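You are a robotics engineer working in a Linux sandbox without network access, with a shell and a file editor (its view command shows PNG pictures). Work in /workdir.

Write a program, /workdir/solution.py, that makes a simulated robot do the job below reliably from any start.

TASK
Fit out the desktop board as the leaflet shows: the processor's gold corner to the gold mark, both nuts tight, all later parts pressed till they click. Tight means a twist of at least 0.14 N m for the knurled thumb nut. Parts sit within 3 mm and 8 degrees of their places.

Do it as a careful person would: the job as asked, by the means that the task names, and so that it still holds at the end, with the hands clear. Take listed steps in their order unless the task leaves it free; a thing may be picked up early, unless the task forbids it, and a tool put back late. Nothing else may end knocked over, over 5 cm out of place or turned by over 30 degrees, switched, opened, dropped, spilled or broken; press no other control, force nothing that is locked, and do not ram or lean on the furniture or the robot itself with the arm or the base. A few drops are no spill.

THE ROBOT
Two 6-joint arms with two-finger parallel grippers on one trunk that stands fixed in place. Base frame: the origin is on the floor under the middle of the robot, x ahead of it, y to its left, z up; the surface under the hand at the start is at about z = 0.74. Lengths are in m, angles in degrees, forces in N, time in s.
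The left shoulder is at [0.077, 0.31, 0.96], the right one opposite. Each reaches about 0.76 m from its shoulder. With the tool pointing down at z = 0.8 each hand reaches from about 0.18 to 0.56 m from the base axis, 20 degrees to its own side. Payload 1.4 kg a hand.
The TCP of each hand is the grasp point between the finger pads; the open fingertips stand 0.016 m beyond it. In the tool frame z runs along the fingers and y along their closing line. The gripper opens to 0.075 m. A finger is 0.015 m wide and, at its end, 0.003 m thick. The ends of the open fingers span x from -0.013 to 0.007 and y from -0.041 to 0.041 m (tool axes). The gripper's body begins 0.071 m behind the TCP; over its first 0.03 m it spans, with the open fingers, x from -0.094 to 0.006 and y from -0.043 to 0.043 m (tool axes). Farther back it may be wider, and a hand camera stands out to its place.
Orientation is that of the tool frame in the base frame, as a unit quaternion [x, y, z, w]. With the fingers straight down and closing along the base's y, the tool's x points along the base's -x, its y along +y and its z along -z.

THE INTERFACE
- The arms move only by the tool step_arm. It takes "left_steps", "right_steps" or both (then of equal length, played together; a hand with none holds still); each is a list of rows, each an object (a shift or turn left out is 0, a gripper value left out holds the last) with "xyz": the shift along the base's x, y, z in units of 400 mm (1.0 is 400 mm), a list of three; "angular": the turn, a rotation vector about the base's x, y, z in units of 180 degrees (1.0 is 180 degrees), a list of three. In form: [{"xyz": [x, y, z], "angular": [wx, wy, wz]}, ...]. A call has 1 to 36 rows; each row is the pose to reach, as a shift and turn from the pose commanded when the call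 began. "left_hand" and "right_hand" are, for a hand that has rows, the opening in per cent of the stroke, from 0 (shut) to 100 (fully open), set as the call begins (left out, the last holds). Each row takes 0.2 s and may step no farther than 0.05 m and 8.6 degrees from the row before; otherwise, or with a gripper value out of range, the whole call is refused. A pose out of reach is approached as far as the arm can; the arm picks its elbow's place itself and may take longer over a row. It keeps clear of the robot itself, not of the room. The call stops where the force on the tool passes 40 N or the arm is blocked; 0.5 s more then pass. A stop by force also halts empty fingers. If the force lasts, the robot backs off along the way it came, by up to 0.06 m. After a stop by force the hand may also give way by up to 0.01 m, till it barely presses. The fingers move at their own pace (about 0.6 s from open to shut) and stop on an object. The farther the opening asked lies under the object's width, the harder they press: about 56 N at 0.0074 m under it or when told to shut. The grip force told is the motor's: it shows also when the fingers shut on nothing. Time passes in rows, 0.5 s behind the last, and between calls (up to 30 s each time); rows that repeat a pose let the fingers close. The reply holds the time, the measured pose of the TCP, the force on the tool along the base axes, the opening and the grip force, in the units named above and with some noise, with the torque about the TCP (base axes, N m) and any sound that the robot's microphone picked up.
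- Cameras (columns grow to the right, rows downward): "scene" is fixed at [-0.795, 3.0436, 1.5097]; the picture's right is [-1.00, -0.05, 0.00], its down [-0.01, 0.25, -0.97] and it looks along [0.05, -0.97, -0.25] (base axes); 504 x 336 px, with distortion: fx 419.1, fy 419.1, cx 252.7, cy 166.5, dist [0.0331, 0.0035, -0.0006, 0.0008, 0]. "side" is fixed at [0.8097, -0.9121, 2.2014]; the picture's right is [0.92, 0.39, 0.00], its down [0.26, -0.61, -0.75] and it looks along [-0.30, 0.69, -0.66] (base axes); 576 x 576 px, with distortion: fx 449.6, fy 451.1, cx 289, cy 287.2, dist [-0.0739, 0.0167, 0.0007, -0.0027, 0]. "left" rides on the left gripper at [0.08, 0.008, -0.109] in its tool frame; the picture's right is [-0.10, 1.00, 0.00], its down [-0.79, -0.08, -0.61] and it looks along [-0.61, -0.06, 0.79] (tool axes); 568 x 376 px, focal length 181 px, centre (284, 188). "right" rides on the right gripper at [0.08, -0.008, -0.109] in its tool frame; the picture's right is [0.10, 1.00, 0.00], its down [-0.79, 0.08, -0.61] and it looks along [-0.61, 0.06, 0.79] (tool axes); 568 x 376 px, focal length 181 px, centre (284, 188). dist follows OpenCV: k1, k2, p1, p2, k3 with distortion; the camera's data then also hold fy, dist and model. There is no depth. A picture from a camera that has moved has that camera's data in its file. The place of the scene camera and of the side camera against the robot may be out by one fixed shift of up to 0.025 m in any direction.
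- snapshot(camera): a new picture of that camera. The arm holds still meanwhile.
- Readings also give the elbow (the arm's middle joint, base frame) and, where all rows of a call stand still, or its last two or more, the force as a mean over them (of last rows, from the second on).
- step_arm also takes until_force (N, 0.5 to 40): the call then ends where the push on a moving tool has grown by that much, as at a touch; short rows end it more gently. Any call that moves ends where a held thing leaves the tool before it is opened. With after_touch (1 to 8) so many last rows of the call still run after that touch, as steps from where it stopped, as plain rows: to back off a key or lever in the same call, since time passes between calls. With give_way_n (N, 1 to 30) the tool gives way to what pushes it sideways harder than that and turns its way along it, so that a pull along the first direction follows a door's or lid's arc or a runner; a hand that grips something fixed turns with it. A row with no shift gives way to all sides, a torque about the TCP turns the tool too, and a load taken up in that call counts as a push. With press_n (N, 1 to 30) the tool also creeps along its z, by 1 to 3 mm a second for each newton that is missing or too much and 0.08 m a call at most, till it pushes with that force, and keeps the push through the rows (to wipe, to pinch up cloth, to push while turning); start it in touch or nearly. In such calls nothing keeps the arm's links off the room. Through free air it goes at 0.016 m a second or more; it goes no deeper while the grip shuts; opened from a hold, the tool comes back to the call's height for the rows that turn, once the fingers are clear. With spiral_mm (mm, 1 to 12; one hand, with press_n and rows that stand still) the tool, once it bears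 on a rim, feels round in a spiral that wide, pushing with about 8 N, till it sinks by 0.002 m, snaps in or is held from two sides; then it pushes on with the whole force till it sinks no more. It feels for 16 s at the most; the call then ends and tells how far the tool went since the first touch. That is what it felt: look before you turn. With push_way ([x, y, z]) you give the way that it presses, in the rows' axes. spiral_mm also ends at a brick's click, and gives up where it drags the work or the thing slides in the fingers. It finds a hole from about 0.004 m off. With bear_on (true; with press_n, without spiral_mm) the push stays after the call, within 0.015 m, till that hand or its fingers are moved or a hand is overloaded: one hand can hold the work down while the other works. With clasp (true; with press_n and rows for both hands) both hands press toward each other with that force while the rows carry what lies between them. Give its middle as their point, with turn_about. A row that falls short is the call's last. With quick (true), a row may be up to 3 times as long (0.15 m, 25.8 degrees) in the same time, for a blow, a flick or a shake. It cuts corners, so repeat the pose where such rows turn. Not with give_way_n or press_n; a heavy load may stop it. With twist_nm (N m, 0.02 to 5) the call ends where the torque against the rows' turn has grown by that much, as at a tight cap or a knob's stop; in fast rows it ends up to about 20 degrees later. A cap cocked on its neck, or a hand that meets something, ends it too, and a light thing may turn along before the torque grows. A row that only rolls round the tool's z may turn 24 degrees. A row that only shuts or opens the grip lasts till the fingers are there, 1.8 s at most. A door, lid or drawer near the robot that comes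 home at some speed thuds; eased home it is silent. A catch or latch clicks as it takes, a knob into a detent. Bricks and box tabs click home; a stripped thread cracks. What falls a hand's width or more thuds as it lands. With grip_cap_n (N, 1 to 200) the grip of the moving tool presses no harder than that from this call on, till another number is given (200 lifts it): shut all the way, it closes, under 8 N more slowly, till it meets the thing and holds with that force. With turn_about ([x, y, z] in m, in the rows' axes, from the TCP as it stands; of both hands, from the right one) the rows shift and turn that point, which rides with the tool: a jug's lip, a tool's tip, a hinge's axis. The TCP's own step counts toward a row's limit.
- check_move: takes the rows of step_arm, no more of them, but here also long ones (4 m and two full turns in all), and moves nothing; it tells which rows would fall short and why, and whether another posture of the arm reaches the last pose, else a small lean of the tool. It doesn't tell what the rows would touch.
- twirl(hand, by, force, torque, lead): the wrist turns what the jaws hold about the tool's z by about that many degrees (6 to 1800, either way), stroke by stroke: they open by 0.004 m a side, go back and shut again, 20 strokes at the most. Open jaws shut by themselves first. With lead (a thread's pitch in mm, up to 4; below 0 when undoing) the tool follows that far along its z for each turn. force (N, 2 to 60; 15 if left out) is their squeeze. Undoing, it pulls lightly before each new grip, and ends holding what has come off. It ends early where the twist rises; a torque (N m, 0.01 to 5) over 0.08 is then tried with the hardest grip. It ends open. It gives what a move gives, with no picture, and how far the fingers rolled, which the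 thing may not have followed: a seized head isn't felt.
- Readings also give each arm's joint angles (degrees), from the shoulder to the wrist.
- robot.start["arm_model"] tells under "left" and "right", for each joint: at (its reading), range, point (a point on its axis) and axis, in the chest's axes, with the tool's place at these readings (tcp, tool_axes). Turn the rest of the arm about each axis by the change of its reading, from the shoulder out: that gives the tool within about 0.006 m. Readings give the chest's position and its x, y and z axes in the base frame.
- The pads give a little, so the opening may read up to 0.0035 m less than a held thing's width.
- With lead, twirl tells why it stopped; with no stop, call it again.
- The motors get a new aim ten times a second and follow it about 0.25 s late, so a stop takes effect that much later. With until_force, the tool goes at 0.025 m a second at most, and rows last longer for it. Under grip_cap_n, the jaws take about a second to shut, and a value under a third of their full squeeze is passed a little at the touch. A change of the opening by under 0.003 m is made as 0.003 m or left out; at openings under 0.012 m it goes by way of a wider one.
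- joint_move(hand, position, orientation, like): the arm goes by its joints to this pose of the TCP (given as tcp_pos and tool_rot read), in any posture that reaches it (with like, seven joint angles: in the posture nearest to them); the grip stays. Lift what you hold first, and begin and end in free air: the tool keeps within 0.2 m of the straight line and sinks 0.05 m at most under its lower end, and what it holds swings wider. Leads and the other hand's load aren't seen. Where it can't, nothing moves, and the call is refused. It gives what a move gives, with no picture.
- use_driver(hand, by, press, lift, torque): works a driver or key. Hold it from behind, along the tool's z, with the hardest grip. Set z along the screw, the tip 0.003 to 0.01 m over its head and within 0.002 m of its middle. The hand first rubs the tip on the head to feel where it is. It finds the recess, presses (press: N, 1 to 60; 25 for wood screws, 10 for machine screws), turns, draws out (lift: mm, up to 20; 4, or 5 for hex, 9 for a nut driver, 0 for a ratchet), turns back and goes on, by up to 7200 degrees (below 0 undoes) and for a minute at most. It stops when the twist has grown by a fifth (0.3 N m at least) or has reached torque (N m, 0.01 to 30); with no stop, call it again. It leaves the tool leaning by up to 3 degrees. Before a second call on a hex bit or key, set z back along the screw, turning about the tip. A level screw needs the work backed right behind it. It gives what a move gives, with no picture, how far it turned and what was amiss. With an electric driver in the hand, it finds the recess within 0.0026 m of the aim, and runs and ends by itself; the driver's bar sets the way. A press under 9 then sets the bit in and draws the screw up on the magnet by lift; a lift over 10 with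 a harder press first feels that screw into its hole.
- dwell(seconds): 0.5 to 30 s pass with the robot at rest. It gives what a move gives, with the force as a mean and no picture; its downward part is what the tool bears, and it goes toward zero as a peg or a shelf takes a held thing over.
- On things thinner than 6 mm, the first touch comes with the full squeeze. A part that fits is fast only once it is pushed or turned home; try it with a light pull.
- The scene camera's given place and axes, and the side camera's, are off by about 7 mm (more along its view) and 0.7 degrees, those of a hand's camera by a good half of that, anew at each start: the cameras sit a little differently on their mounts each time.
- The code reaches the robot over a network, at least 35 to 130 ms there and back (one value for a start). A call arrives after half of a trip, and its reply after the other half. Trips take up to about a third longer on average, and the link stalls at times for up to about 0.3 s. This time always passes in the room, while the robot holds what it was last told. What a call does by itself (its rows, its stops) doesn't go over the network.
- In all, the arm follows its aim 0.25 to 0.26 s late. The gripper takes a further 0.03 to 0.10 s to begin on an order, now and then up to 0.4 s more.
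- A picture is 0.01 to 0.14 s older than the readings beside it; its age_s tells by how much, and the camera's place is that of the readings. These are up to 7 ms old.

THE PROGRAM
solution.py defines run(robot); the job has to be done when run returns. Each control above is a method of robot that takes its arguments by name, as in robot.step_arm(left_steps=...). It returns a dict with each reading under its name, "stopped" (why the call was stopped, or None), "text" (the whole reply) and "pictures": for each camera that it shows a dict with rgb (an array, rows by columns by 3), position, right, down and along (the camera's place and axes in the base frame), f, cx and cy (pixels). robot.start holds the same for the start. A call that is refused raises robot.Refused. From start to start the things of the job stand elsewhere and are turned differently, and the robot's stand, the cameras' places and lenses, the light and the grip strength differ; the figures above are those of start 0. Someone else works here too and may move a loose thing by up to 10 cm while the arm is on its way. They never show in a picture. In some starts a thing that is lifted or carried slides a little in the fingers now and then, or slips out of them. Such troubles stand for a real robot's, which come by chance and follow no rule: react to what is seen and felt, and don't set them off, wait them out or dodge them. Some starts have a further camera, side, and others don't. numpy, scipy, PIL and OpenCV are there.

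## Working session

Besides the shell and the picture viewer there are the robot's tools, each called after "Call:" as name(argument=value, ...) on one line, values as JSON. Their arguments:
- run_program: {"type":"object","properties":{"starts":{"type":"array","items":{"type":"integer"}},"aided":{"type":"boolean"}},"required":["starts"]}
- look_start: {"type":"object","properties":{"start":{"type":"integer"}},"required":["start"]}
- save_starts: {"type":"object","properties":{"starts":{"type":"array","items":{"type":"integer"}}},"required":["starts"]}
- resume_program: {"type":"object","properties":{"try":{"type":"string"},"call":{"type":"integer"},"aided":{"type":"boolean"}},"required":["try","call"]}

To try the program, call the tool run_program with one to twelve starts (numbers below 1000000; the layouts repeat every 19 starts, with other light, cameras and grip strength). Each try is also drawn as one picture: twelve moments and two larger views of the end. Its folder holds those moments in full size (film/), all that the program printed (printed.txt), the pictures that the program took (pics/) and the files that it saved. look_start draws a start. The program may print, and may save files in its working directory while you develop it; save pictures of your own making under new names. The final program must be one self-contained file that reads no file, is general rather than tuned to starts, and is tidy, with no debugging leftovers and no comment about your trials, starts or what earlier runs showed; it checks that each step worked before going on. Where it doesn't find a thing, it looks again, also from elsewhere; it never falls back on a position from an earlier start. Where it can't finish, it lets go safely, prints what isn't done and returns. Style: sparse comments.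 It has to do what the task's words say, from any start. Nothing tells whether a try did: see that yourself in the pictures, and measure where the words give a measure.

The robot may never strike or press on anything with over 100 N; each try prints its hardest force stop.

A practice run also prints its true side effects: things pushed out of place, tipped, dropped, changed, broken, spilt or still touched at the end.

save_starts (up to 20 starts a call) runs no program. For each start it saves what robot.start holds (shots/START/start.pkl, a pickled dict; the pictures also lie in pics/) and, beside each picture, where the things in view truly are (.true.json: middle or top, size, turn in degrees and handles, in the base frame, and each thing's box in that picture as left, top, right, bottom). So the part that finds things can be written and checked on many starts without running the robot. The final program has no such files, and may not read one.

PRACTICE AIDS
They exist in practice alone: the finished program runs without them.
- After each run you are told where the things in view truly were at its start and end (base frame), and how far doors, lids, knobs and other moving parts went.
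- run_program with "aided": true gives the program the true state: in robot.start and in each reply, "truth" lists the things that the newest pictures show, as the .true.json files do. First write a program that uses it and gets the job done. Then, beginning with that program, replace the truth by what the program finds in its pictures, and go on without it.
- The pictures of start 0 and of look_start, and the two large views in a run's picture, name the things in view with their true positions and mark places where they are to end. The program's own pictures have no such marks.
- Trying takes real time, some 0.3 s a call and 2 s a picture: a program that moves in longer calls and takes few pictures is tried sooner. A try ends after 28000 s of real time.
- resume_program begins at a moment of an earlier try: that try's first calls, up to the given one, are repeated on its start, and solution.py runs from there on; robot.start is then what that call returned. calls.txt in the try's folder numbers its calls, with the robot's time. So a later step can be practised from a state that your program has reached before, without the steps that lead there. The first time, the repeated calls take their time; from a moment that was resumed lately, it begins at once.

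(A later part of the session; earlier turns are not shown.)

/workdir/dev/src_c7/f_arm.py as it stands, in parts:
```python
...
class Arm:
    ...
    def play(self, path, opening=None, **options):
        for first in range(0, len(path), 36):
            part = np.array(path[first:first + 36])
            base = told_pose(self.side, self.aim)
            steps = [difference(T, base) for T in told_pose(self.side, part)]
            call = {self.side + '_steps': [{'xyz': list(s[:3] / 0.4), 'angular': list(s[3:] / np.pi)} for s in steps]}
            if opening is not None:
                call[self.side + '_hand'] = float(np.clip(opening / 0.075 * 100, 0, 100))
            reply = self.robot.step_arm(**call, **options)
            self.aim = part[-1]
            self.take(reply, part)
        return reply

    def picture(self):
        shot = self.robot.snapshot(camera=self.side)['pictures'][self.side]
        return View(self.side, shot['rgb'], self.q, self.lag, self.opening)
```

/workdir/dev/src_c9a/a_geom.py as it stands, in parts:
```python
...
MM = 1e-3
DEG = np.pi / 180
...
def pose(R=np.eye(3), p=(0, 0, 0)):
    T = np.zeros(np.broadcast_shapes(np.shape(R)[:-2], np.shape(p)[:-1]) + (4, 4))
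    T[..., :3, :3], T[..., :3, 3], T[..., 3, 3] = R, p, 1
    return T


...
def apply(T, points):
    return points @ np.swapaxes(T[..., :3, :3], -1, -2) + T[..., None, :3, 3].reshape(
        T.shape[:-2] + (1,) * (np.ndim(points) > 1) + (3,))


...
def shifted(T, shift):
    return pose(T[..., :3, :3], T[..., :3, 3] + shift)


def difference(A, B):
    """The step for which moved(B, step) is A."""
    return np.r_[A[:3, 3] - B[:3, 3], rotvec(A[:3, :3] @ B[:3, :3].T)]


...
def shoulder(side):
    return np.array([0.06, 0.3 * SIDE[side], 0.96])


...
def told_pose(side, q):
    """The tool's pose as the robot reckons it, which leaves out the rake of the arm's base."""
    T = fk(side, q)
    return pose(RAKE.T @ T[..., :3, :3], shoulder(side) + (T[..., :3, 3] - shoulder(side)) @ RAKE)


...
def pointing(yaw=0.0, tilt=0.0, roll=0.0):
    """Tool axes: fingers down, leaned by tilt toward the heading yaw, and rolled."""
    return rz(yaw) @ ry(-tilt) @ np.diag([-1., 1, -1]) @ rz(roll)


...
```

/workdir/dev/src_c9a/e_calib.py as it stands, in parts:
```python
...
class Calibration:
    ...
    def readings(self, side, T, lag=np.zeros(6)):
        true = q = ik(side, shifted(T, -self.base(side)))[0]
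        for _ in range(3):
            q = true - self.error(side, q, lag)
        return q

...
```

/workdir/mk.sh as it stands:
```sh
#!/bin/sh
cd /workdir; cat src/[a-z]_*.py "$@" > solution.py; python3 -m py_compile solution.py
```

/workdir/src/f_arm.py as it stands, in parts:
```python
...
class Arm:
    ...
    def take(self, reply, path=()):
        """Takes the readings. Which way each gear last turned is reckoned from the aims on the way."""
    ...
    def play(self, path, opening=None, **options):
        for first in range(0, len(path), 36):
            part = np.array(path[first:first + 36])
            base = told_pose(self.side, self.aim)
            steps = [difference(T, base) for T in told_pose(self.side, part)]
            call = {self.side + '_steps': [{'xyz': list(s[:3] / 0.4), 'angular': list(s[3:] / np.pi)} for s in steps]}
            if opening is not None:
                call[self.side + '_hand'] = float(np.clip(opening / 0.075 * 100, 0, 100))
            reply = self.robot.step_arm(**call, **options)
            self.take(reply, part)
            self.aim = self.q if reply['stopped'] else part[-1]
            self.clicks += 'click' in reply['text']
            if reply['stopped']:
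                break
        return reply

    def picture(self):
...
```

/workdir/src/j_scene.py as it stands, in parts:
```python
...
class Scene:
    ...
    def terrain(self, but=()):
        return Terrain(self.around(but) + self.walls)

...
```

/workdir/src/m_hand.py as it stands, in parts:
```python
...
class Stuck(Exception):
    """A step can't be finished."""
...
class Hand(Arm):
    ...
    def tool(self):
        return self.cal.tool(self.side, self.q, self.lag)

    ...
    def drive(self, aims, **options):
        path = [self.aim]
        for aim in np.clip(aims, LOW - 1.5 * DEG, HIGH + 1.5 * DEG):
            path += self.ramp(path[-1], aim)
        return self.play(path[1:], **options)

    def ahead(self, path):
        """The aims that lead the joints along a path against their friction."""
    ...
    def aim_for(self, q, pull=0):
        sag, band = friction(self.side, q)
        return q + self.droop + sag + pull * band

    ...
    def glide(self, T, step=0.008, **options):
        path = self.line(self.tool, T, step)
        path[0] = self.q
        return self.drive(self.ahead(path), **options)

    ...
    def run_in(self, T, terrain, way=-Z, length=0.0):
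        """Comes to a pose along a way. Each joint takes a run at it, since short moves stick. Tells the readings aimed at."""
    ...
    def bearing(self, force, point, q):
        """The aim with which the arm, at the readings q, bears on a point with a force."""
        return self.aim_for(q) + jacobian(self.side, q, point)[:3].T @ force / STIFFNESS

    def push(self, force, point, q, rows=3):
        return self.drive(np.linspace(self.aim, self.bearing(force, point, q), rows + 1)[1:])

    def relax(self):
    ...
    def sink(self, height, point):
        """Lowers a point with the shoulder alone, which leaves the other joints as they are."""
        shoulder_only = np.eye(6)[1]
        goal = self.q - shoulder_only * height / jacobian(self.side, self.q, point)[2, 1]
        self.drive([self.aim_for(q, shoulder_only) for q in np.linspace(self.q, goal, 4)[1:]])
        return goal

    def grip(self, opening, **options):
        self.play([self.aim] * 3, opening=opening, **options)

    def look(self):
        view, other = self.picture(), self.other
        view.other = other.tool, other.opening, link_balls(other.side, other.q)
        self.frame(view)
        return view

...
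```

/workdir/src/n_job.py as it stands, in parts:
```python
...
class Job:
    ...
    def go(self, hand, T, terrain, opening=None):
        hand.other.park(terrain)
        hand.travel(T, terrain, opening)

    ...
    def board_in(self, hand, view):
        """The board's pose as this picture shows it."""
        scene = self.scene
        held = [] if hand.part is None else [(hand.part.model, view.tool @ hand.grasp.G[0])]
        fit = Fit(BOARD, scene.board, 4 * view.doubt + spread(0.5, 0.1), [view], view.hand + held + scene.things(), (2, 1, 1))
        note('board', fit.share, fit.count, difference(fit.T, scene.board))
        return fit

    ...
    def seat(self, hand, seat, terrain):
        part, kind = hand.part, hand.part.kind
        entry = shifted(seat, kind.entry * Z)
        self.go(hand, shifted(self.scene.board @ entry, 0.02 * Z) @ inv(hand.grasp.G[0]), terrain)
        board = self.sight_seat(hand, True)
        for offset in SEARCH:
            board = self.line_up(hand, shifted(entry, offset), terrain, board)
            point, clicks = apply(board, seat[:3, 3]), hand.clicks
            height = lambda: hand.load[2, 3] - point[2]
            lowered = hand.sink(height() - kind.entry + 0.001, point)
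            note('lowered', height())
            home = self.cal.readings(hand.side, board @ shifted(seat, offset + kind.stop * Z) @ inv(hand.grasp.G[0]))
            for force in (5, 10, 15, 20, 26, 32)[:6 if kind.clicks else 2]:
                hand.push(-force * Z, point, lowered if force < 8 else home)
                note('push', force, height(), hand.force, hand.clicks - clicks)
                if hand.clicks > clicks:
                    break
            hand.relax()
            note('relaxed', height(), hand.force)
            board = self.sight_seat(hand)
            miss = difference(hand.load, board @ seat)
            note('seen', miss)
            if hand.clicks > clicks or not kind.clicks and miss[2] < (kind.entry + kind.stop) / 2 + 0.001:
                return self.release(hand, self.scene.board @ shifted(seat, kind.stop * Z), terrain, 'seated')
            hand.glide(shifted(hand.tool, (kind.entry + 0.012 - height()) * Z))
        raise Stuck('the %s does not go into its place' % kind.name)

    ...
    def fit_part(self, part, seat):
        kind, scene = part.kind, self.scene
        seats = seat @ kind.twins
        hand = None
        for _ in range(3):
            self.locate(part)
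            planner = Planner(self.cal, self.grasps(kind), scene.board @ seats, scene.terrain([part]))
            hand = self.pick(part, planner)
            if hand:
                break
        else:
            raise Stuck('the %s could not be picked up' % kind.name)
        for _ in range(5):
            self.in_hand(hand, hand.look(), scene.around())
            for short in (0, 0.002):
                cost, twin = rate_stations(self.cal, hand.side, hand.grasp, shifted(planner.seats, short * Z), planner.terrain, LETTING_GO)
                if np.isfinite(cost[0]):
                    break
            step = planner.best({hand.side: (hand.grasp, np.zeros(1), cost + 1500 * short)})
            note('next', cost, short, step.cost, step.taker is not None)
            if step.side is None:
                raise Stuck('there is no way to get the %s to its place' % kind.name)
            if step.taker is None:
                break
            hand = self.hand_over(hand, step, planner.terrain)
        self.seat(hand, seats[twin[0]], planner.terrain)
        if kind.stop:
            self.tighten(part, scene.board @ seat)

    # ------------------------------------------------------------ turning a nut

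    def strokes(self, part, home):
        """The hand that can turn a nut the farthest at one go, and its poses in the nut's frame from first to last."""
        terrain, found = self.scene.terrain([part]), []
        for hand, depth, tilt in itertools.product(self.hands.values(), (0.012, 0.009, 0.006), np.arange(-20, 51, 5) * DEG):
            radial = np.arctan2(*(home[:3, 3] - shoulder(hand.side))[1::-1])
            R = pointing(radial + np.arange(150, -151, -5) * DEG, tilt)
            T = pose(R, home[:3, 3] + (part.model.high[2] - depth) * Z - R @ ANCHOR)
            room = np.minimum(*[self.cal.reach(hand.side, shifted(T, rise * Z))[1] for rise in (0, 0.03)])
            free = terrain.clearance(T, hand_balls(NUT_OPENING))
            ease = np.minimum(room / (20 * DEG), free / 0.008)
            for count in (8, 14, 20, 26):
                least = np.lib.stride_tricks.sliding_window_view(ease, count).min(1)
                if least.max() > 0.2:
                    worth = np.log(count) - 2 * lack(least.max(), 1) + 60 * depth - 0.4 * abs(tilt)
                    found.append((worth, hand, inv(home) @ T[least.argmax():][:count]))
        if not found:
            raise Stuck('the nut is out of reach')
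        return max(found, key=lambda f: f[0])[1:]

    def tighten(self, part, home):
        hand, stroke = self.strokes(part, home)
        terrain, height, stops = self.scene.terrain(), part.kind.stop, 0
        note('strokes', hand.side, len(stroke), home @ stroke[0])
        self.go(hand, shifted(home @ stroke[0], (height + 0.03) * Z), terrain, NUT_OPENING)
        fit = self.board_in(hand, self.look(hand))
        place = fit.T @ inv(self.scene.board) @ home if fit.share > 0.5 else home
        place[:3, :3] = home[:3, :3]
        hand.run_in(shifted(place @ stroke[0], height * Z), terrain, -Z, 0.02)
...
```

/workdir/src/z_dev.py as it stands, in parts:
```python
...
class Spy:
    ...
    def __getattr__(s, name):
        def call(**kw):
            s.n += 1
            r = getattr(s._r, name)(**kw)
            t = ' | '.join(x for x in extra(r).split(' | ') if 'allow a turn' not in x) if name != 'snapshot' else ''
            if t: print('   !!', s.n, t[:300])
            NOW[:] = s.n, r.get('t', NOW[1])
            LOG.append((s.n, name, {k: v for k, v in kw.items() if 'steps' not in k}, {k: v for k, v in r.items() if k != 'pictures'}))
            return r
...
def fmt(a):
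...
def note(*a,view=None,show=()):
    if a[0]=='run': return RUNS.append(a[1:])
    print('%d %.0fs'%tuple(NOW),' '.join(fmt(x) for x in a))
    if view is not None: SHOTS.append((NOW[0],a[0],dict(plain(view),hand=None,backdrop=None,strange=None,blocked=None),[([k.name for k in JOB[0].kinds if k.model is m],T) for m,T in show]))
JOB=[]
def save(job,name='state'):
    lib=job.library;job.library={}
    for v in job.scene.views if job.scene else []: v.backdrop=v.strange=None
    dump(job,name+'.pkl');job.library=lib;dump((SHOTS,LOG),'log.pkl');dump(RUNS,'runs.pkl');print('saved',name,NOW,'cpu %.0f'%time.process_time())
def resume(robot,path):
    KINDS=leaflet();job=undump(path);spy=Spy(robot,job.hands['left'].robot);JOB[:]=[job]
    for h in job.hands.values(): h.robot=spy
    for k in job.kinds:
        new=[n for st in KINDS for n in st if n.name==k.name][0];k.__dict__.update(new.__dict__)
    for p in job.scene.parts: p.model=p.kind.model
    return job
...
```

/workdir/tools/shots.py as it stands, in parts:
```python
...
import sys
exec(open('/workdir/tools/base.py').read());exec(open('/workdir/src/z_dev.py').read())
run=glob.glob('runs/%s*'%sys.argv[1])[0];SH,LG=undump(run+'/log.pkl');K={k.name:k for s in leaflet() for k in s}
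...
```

View /workdir/v/a.png

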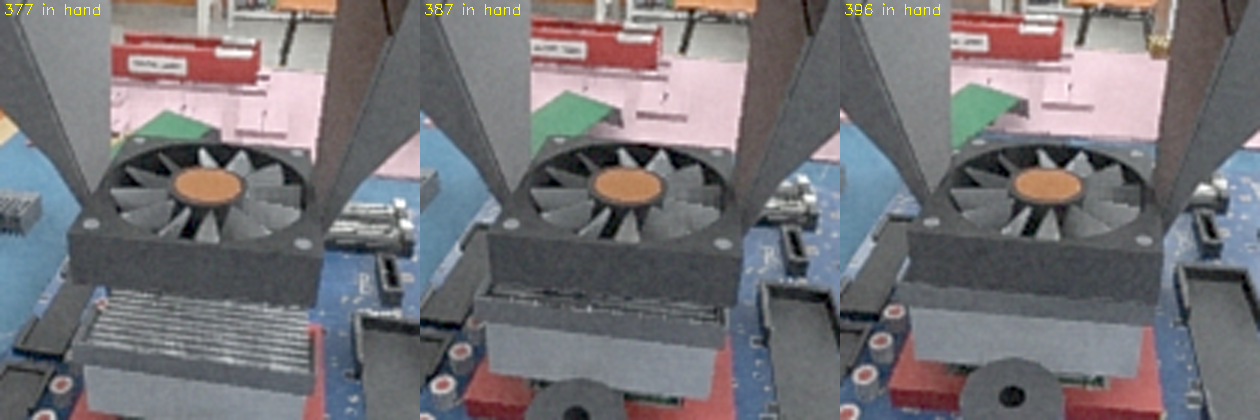

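View /workdir/v/leaflet.png

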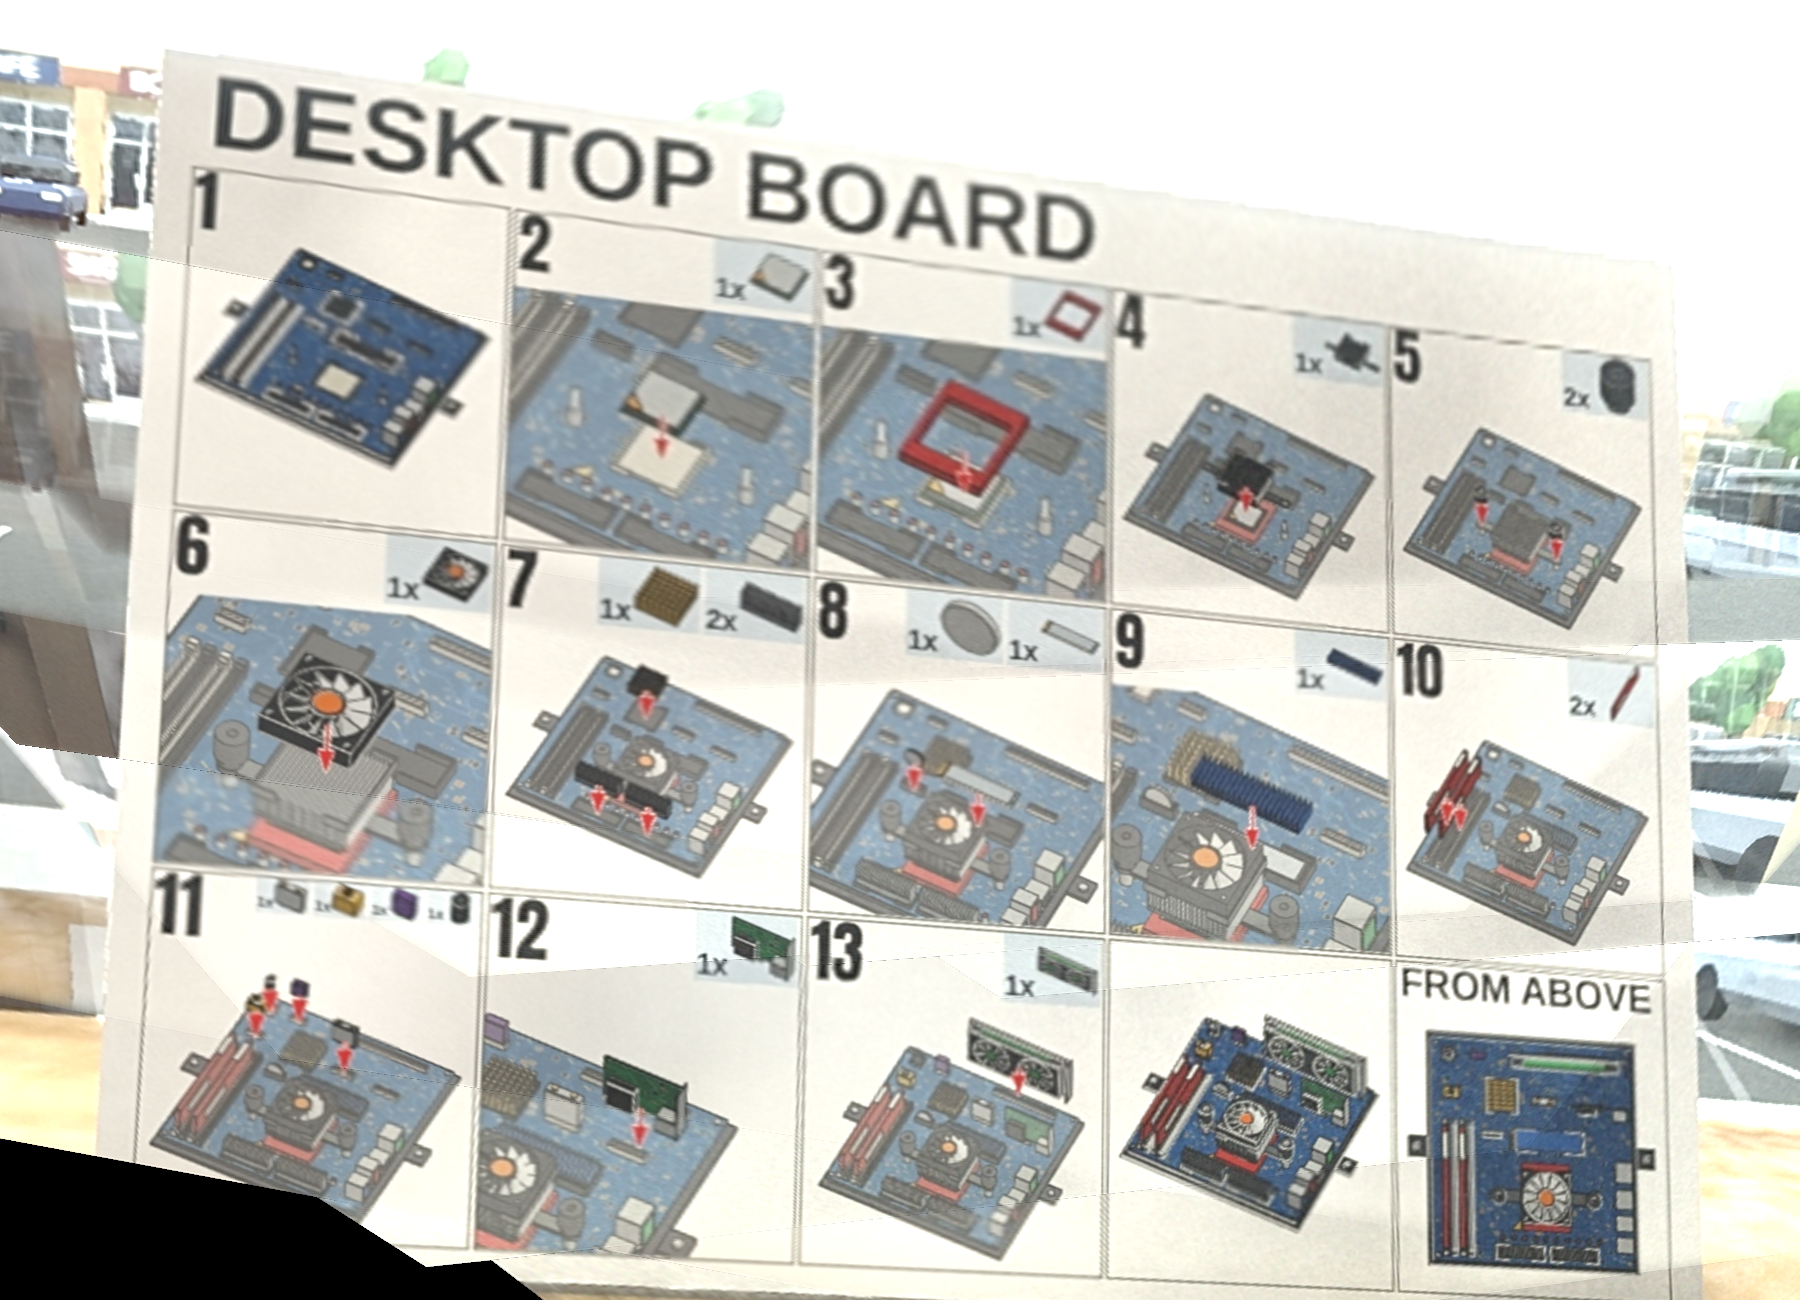

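```bash
cd /workdir; cat > x8.py <<'E'
def run(robot):
    job=resume(robot,'/workdir/runs/020_start8/after_cooler.pkl');scene=job.scene
    try:
        hand=job.hands['right'];ter=scene.terrain()
        for spot,tilt in (((-48,-15,40),25),((35,10,0),45)):
            p=apply(scene.board,np.array(spot)*MM);rad=np.arctan2(*(p-shoulder('right'))[1::-1]);R=pointing(rad,tilt*DEG);T=pose(R,p-R@np.array([-.001,0,.0146]))
            job.go(hand,shifted(T,.03*Z),ter,0.0);hand.run_in(shifted(T,.006*Z),ter);q=hand.sink(.008,p);q0=hand.q
            for f in (5,15,22,26,30,34,38):
                aim=hand.bearing(-f*Z,p,q0);r=hand.push(-f*Z,p,q0)
                note('push',f,np.round((aim-hand.q)/DEG,1).tolist(),difference(told_pose('right',aim),told_pose('right',hand.q)),hand.force,hand.tool[:3,3]-T[:3,3])
                if r['stopped']: break
            t=r['t'];r=hand.robot.joint_move(hand='right',position=r['right_tcp_pos'],orientation=r['right_tool_rot']);a=hand.q;hand.take(r);hand.aim=a
            note('resync',r['t']-t,np.round((a-hand.q)/DEG,1).tolist(),hand.force)
            hand.push(-20*Z,p,q0)
            for f in (26,30):
                r=hand.play([hand.aim]*8,press_n=f,push_way=[0,0,-1]);note('press',f,hand.force,hand.tool[:3,3]-T[:3,3],np.array(r['right_ft_torque']))
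            r=hand.robot.joint_move(hand='right',position=r['right_tcp_pos'],orientation=r['right_tool_rot']);a=hand.q;hand.take(r);hand.aim=a
            note('resync',np.round((a-hand.q)/DEG,1).tolist(),hand.force)
            hand.glide(shifted(T,.03*Z));note('up',hand.tool[:3,3]-T[:3,3])
    finally: save(job)
E
./mk.sh x8.py
```

```text
(no output)
```

Call:
resume_program(try="020_start8", call=141)

```text
start 8: the program ran to its end; ended at 273 s after 28 calls; force stops 0; side effects: none; picture: runs/028_start8/film.png
truly, at the start (base frame, m): desktop processor middle [0.324, -0.253, 0.756], turned -84.0 degrees; socket frame middle [0.344, -0.379, 0.757], turned -84.0 degrees; finned cooler middle [0.536, -0.275, 0.757], turned -92.0 degrees; knurled thumb nut middle [0.686, -0.194, 0.752], turned 50.0 degrees; knurled thumb nut middle [0.69, -0.238, 0.752], turned -10.0 degrees; cooler fan middle [0.623, -0.277, 0.747], turned 28.0 degrees; red memory stick middle [0.388, 0.341, 0.763], turned -90.0 degrees; red memory stick middle [0.388, 0.295, 0.763], turned -90.0 degrees; stick drive middle [0.405, -0.261, 0.755], turned -84.0 degrees; drive heat sink middle [0.42, -0.37, 0.758], turned -84.0 degrees; long heat sink middle [0.566, -0.425, 0.747], turned 40.0 degrees; long heat sink middle [0.326, 0.063, 0.747], turned -1.0 degrees; square heat sink middle [0.556, 0.361, 0.752], turned 0.0 degrees; twin fan video card middle [0.601, 0.261, 0.781], turned -90.0 degrees; fast network card middle [0.401, 0.151, 0.748], turned 60.0 degrees; wireless module middle [0.421, 0.391, 0.744], turned -159.0 degrees
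truly, at the end (base frame, m): desktop processor middle [0.464, -0.04, 0.76], turned -90.0 degrees; socket frame middle [0.464, -0.04, 0.758], turned -90.0 degrees; finned cooler middle [0.464, -0.039, 0.781], turned 90.0 degrees; knurled thumb nut middle [0.686, -0.194, 0.752], turned 50.0 degrees; knurled thumb nut middle [0.69, -0.238, 0.752], turned -10.0 degrees; cooler fan middle [0.623, -0.277, 0.747], turned 28.0 degrees; red memory stick middle [0.388, 0.341, 0.763], turned -90.0 degrees; red memory stick middle [0.388, 0.295, 0.763], turned -90.0 degrees; stick drive middle [0.405, -0.261, 0.755], turned -84.0 degrees; drive heat sink middle [0.42, -0.37, 0.758], turned -84.0 degrees; long heat sink middle [0.566, -0.425, 0.747], turned 40.0 degrees; long heat sink middle [0.326, 0.063, 0.747], turned -1.0 degrees; square heat sink middle [0.556, 0.361, 0.752], turned 0.0 degrees; clock cell middle [0.542, 0.179, 0.755], turned -90.0 degrees; twin fan video card middle [0.601, 0.261, 0.781], turned -90.0 degrees; fast network card middle [0.401, 0.151, 0.748], turned 60.0 degrees
146 238s push 5 0.1 1.8 1.0 0.8 -0.1 0.0; [-12.2  -7.4 -19.6  -2.    2.9   0. ] [ 0.9 -0.6  5.4] [ 0.4 -0.7  2.2]mm
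147 240s push 15 0.1 5.6 3.4 2.3 -0.1 0.1; [-42.1 -26.3 -58.4  -6.1   9.5   0. ] [ 0.5  0.2 19.6] [-0.7 -1.3 -1.3]mm
148 241s push 22 0.1 8.2 4.7 3.5 -0.1 0.1; [-63.  -40.  -80.4  -9.   13.7  -0. ] [-1.3 -1.  27.4] [-3.2 -2.4 -4.8]mm
149 242s push 26 0.1 9.2 5.6 4.3 -0.1 0.0; [-75.2 -48.  -88.1 -10.4  15.9   0. ] [-0.5 -0.8 31.1] [ -4.9  -3.3 -10.2]mm
   !! 150 stops so far: 1 | stopped in row 3 (right hand): the arm was blocked (hand on something outside); the commanded pose is now the measured one
150 244s push 30 0.2 11.9 6.9 5.0 0.0 0.2; [ -94.9  -59.5 -111.3  -12.9   20.     0. ] [-1.  -1.4  6.8] [ 0.3 -0.8  0.5]mm
   !! 151 stops so far: 1
151 244s resync 0.80 0.0 0.2 0.1 -0.1 0.0 0.0; [0.2 0.4 1.9]
   !! 152 stops so far: 1
   !! 153 stops so far: 1
153 248s press 26 [-3.  -3.3 26.9] [-1.6 -1.4 -4.6]mm [-0.12  0.17  0.01]
   !! 154 stops so far: 1
154 250s press 30 [-7.1 -4.6 30.3] [-2.5 -2.5 -9.1]mm [-0.14  0.13 -0.03]
   !! 155 stops so far: 1
155 251s resync 0.0 1.2 0.3 -0.2 -0.0 0.1; [-1.2 -1.6  5.8]
   !! 156 stops so far: 1
156 253s up [ 1.9 -0.7 30.6]mm
   !! 157 stops so far: 1
   !! 158 stops so far: 1
   !! 159 stops so far: 1
   !! 160 stops so far: 1
160 259s push 5 0.1 2.3 1.1 1.7 -0.1 -0.0; [-19.1 -10.1 -31.8  -2.7   4.4   0.1] [-0.4 -0.4  5.4] [ 2.5 -0.8  6.6]mm
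   !! 161 stops so far: 1
161 260s push 15 0.1 6.1 3.4 7.3 0.2 0.0; [-65.9 -36.8 -85.8  -8.3  14.6   0.2] [-2.6 -1.6 19.5] [ 3.4 -0.6  0.2]mm
   !! 162 stops so far: 1
162 262s push 22 0.1 9.0 4.2 10.8 0.2 -0.1; [ -97.5  -55.9 -114.1  -12.    20.8    0.2] [-6.3 -3.7 27.6] [-0.9 -2.4 -7.4]mm
   !! 163 stops so far: 2 | stopped in row 3 (right hand): the arm was blocked (hand on something outside); the commanded pose is now the measured one
163 263s push 26 0.2 12.0 4.5 14.2 0.3 0.0; [-124.7  -70.  -143.1  -15.3   26.6    0.3] [-3.5 -3.1  6. ] [ 4.5 -0.8  3.2]mm
   !! 164 stops so far: 2
164 264s resync 0.80 0.1 0.1 0.1 0.1 0.0 0.0; [-2.7 -1.3  2.4]
   !! 165 stops so far: 2
   !! 166 stops so far: 2
166 268s press 26 [-11.2  -8.3  26.8] [ 1.1 -1.2 -4.3]mm [-0.01 -0.12  0.  ]
   !! 167 stops so far: 2
167 270s press 30 [-15.8  -8.1  31.3] [ 0.7 -1.8 -8.4]mm [ 0.   -0.11  0.01]
   !! 168 stops so far: 2
168 272s resync 0.1 1.4 0.1 0.1 0.1 0.1; [-5.  -3.1  6. ]
   !! 169 stops so far: 2
169 273s up [ 2.   1.5 30. ]mm
saved state [169, 273.3] cpu 1
```

```bash
cd /workdir
python3 - <<'E'
s=open('src/f_arm.py').read()
s=s.replace("""            self.aim = self.q if reply['stopped'] else part[-1]
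            self.clicks += 'click' in reply['text']
            if reply['stopped']:
                break
        return reply
""","""            self.aim = part[-1]
            self.clicks += 'click' in reply['text']
            if reply['stopped'] or 'press_n' in options:
                self.stay()
                break
        return reply

    def stay(self):
        \"\"\"Makes the present pose the commanded one, which is unknown after a stop or a press.\"\"\"
        position, orientation, like = [self.reply[self.side + key] for key in ('_tcp_pos', '_tool_rot', '_joint angles')]
        self.aim = self.q
        try:
            self.take(self.robot.joint_move(hand=self.side, position=position, orientation=orientation, like=like))
        except self.robot.Refused:
            pass
""")
open('src/f_arm.py','w').write(s)
s=open('src/m_hand.py').read()
s=s.replace("""    def push(self, force, point, q, rows=3):
        return self.drive(np.linspace(self.aim, self.bearing(force, point, q), rows + 1)[1:])
""","""    def push(self, force, point, q):
        \"\"\"Presses down. What goes beyond the joints' lawful lag is left to the robot's own pressing.\"\"\"
        lag = abs(self.bearing(-Z, point, q) - self.aim_for(q)).max()
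        own = min(force, 10 * DEG / lag)
        self.drive(np.linspace(self.aim, self.bearing(-own * Z, point, q), 4)[1:])
        if own < force:
            self.play([self.aim] * 8, press_n=min(force + 3, 30), push_way=[0, 0, -1])
""")
open('src/m_hand.py','w').write(s)
s=open('src/n_job.py').read()
s=s.replace("for force in (5, 10, 15, 20, 26, 32)[:6 if kind.clicks else 2]:","for force in (5, 10, 15, 20, 27)[:5 if kind.clicks else 2]:")
s=s.replace("""        if kind.stop:
            self.tighten(part, scene.board @ seat)
""","""        if kind.stop:
            part.seat, part.turns = seat, 0
            others = [p for p in scene.parts if p.kind is kind and p is not part and p.state == 'seated']
            for nut in [part] + others:
                self.screw(nut, MOST_TURNS if others else LOOSE_TURNS)
""")
a=s.index("    def tighten(")
s=s[:a]+'''    def screw(self, part, most):
        """Turns a nut stroke by stroke, till it has made so many turns or is tight."""
        home = self.scene.board @ part.seat
        hand, stroke = self.strokes(part, home)
        terrain, stops = self.scene.terrain(), 0
        height = lambda: max(part.kind.stop - PITCH * part.turns, 0)
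        note('strokes', hand.side, len(stroke), home @ stroke[0])
        self.go(hand, shifted(home @ stroke[0], (height() + 0.03) * Z), terrain, NUT_OPENING)
        fit = self.board_in(hand, self.look(hand))
        place = pose(home[:3, :3], apply(fit.T, part.seat[:3, 3])) if fit.share > 0.5 else home
        hand.run_in(shifted(place @ stroke[0], height() * Z), terrain, -Z, 0.02)
        while True:
            path = [self.cal.readings(hand.side, T) for T in shifted(place @ stroke, height() * Z)]
            gap = hand.tool[:3, 3] - self.cal.tool(hand.side, path[0])[:3, 3]
            hand.grip(0)
            start = hand.tool
            aims = [aim + hand.bearing(-3 * Z, place[:3, 3], q) - hand.aim_for(q) for aim, q in zip(hand.ahead(path), path[1:])]
            reply = hand.drive(aims, twist_nm=0.2 + 0.08 * stops)
            turned = -difference(hand.tool, start)[5]
            part.turns += turned / (2 * np.pi)
            note('stroke', gap, hand.opening, turned / DEG, reply[hand.side + '_ft_torque'][2] * 100, part.turns)
            stops = stops + 1 if 'torque' in (reply['stopped'] or '') else 0
            if stops == 2 or part.turns > most:
                break
            back = path[:max(int(turned / STROKE_STEP), 1)][::-1]
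            hand.drive([hand.aim_for(hand.q)] * 3 + hand.ahead([hand.q] + back), opening=NUT_OPENING)
        hand.drive([hand.aim_for(hand.q)] * 3, opening=NUT_OPENING)
        hand.glide(shifted(hand.tool, 0.035 * Z))
        part.T = shifted(home, height() * Z)
        if part.turns > MOST_TURNS:
            raise Stuck('a nut does not get tight')


NUT_OPENING, PITCH, STROKE_STEP, LOOSE_TURNS, MOST_TURNS = 0.032, 0.0008, 6.9 * DEG, 5.9, 12
SEARCH = MM * np.array([(0, 0, 0), (0, 0, 0), (1.5, 0, 0), (-1.5, 0, 0), (0, 1.5, 0), (0, -1.5, 0), (3, 0, 0), (-3, 0, 0)])
'''
s=s.replace("np.arange(150, -151, -5) * DEG, tilt)","np.arange(22, -23, -1) * STROKE_STEP, tilt)").replace("for count in (8, 14, 20, 26):","for count in (7, 11, 15, 19):")
open('src/n_job.py','w').write(s)
s=open('src/z_dev.py').read()
s=s.replace("if 'allow a turn' not in x)","if 'allow a turn' not in x and 'so far' not in x).replace('; the commanded pose is now the measured one','')")
s=s.replace("    if view is not None: SHOTS","    if view is not None: SHOTS")
s=s.replace("    print('%d %.0fs'%tuple(NOW),' '.join(fmt(x) for x in a))\n","    open('notes.txt','a').write('%d %.0fs '%tuple(NOW)+' '.join(fmt(x) for x in a)+'\\n')\n")
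s=s.replace("            if t: print('   !!', s.n, t[:300])\n","            if t: note('!!', t[:300])\n").replace("            NOW[:] = s.n, r.get('t', NOW[1])\n","").replace("            t = ' | '.join","            NOW[:] = s.n, r.get('t', NOW[1])\n            t = ' | '.join")
s=s.replace(";print('saved',name,NOW,'cpu %.0f'%time.process_time())",";note('saved',name,'cpu %.0f'%time.process_time())")
s+='''
def guard(job,f):
    import traceback
    try: f()
    except Exception as e: note('EXC',traceback.format_exc()[-500:] if not isinstance(e,Stuck) else repr(e));print('EXC',repr(e)[:200],NOW)
    save(job)
def nth(job,name,k):
    kind=[q for q in job.kinds if q.name==name][0];return [p for p in job.scene.parts if p.kind is kind][k]
'''
open('src/z_dev.py','w').write(s)
E
cat > x7.py <<'E'
def run(robot):
    job=resume(robot,'/workdir/runs/020_start8/after_cooler.pkl')
    guard(job,lambda:[fit(job,*a) for a in (('thumb nut',0),('thumb nut',1),('fan',),('square heat sink',),('long heat sink',0),('long heat sink',1))])
E
./mk.sh x7.py
cat > n.sh <<'E'
#!/bin/sh
# n.sh RUN from to : notes between calls
awk -v a=${2:-0} -v b=${3:-99999} '$1+0>=a && $1+0<=b || !($1+0)' /workdir/runs/$1*/notes.txt | cut -d' ' -f1,3- | sed 's/  */ /g; s/\[ /[/g' | cut -c1-170
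E
chmod +x n.sh
```

```text
(no output)
```

Call:
resume_program(try="020_start8", call=141)

```text
start 8: the program ran to its end; ended at 268 s after 20 calls; force stops 0; side effects: desktop nut0 is still touched; picture: runs/029_start8/film.png
truly, at the start (base frame, m): desktop processor middle [0.324, -0.253, 0.756], turned -84.0 degrees; socket frame middle [0.344, -0.379, 0.757], turned -84.0 degrees; finned cooler middle [0.536, -0.275, 0.757], turned -92.0 degrees; knurled thumb nut middle [0.686, -0.194, 0.752], turned 50.0 degrees; knurled thumb nut middle [0.69, -0.238, 0.752], turned -10.0 degrees; cooler fan middle [0.623, -0.277, 0.747], turned 28.0 degrees; red memory stick middle [0.388, 0.341, 0.763], turned -90.0 degrees; red memory stick middle [0.388, 0.295, 0.763], turned -90.0 degrees; stick drive middle [0.405, -0.261, 0.755], turned -84.0 degrees; drive heat sink middle [0.42, -0.37, 0.758], turned -84.0 degrees; long heat sink middle [0.566, -0.425, 0.747], turned 40.0 degrees; long heat sink middle [0.326, 0.063, 0.747], turned -1.0 degrees; square heat sink middle [0.556, 0.361, 0.752], turned 0.0 degrees; twin fan video card middle [0.601, 0.261, 0.781], turned -90.0 degrees; fast network card middle [0.401, 0.151, 0.748], turned 60.0 degrees; wireless module middle [0.421, 0.391, 0.744], turned -159.0 degrees
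truly, at the end (base frame, m): desktop processor middle [0.464, -0.04, 0.76], turned -90.0 degrees; socket frame middle [0.464, -0.04, 0.758], turned -90.0 degrees; finned cooler middle [0.463, -0.04, 0.781], turned 90.0 degrees; knurled thumb nut middle [0.464, 0.017, 0.795], turned 150.0 degrees; knurled thumb nut middle [0.69, -0.238, 0.752], turned -10.0 degrees; cooler fan middle [0.623, -0.277, 0.747], turned 28.0 degrees; red memory stick middle [0.388, 0.341, 0.763], turned -90.0 degrees; red memory stick middle [0.388, 0.295, 0.763], turned -90.0 degrees; stick drive middle [0.405, -0.261, 0.755], turned -84.0 degrees; drive heat sink middle [0.42, -0.37, 0.758], turned -84.0 degrees; long heat sink middle [0.566, -0.425, 0.747], turned 40.0 degrees; long heat sink middle [0.326, 0.063, 0.747], turned -1.0 degrees; square heat sink middle [0.556, 0.361, 0.752], turned 0.0 degrees; clock cell middle [0.542, 0.179, 0.755], turned -90.0 degrees; twin fan video card middle [0.601, 0.261, 0.781], turned -90.0 degrees; fast network card middle [0.401, 0.151, 0.748], turned 60.0 degrees
EXC ValueError('The truth value of an array with more than one element is ambiguous. Use a.any() or a.all()') [161, 267.5]
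```

```bash
cd /workdir; ./n.sh 029 | grep -E "saved|pick |strokes|!!|EXC|hand over|next"; ./n.sh 029 | awk '/examine fan/{p=1} p' | grep -vE "board|again|in hand" | head -70
```

```text
144 pick thumb nut right 0.75 at[678 -193 757] z[0.64 0.01 -0.77] y[-0.01 1. 0. ] 19.5mm 35.5mm 25.2mm False
153 next [0.13] 0 0.13 False
161 EXC le "solution.py", line 2220, in fit_part
161 saved state cpu 5
```

```bash
cd /workdir && ./n.sh 029 | tail -30; wc -l src/*.py; cat x7.py
```

```text
149 board 0.70 303 [-1.3 -1.9 0.2 -0.2 0. 0.1]
149 again 0.96 120 [-1.9 -0.4 -0.9 -0.1 -0.3 0.1]
150 arrive [1.1 -0. 0.3]mm
151 shut 18.9mm [19.5]mm 51
153 in hand ((0.74 106)) [-0.1 -0. -0.2 -0. -1.1 -0. ]
153 next [0.13] 0 0.13 False
155 board 0.75 327 [0.1 -3.4 -1. -0.5 -0.1 -0.3]
155 board 0.73 319 [-0.1 -3. -0.8 -0.4 -0.1 -0.3]
155 in hand ((0.74 113)) [-0.8 0.1 0.7 -0.1 -0.6 0.2]
156 line up [-0.3 0.5]mm 3.8mm
157 board 0.71 311 [-0.6 0.6 -0.2 -0. -0.3 -0. ]
157 in hand ((0.68 82)) [-0.2 -0. 0.1 -0.1 -0.8 0.2]
157 line up [0.8 -3.5]mm 3.2mm
158 line up [-1.1 0.8]mm 4.3mm
159 line up [-0.2 -0.5]mm 3.2mm
160 board 0.71 307 [-0.6 0.6 -0.3 -0.1 -0.3 0.1]
160 in hand ((0.74 89)) [-0.4 0. 0.5 0.1 -0.2 0.2]
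160 line up [-0.1 0. ]mm 3.2mm
161 lowered 11.9mm
161 EXC le "solution.py", line 2220, in fit_part
 self.seat(hand, seats[twin[0]], planner.terrain)
 ~~~~~~~~~^^^^^^^^^^^^^^^^^^^^^^^^^^^^^^^^^^^^^^^
 File "solution.py", line 2174, in seat
 hand.push(-force * Z, point, lowered if force < 8 else home)
 ~~~~~~~~~^^^^^^^^^^^^^^^^^^^^^^^^^^^^^^^^^^^^^^^^^^^^^^^^^^^
 File "solution.py", line 1807, in push
 own = min(force, 10 * DEG / lag)
ValueError: truth value of an array with more than one element is ambiguous. Use a.any() or a.all()

161 saved state cpu 5
   160 src/a_geom.py
   131 src/b_render.py
   178 src/c_models.py
   157 src/d_track.py
   158 src/e_calib.py
    93 src/f_arm.py
    88 src/g_terrain.py
   198 src/h_find.py
    78 src/i_kinds.py
   157 src/j_scene.py
    87 src/k_grasp.py
   149 src/l_plan.py
   210 src/m_hand.py
   438 src/n_job.py
    73 src/z_dev.py
  2355 total
def run(robot):
    job=resume(robot,'/workdir/runs/020_start8/after_cooler.pkl')
    guard(job,lambda:[fit(job,*a) for a in (('thumb nut',0),('thumb nut',1),('fan',),('square heat sink',),('long heat sink',0),('long heat sink',1))])
```

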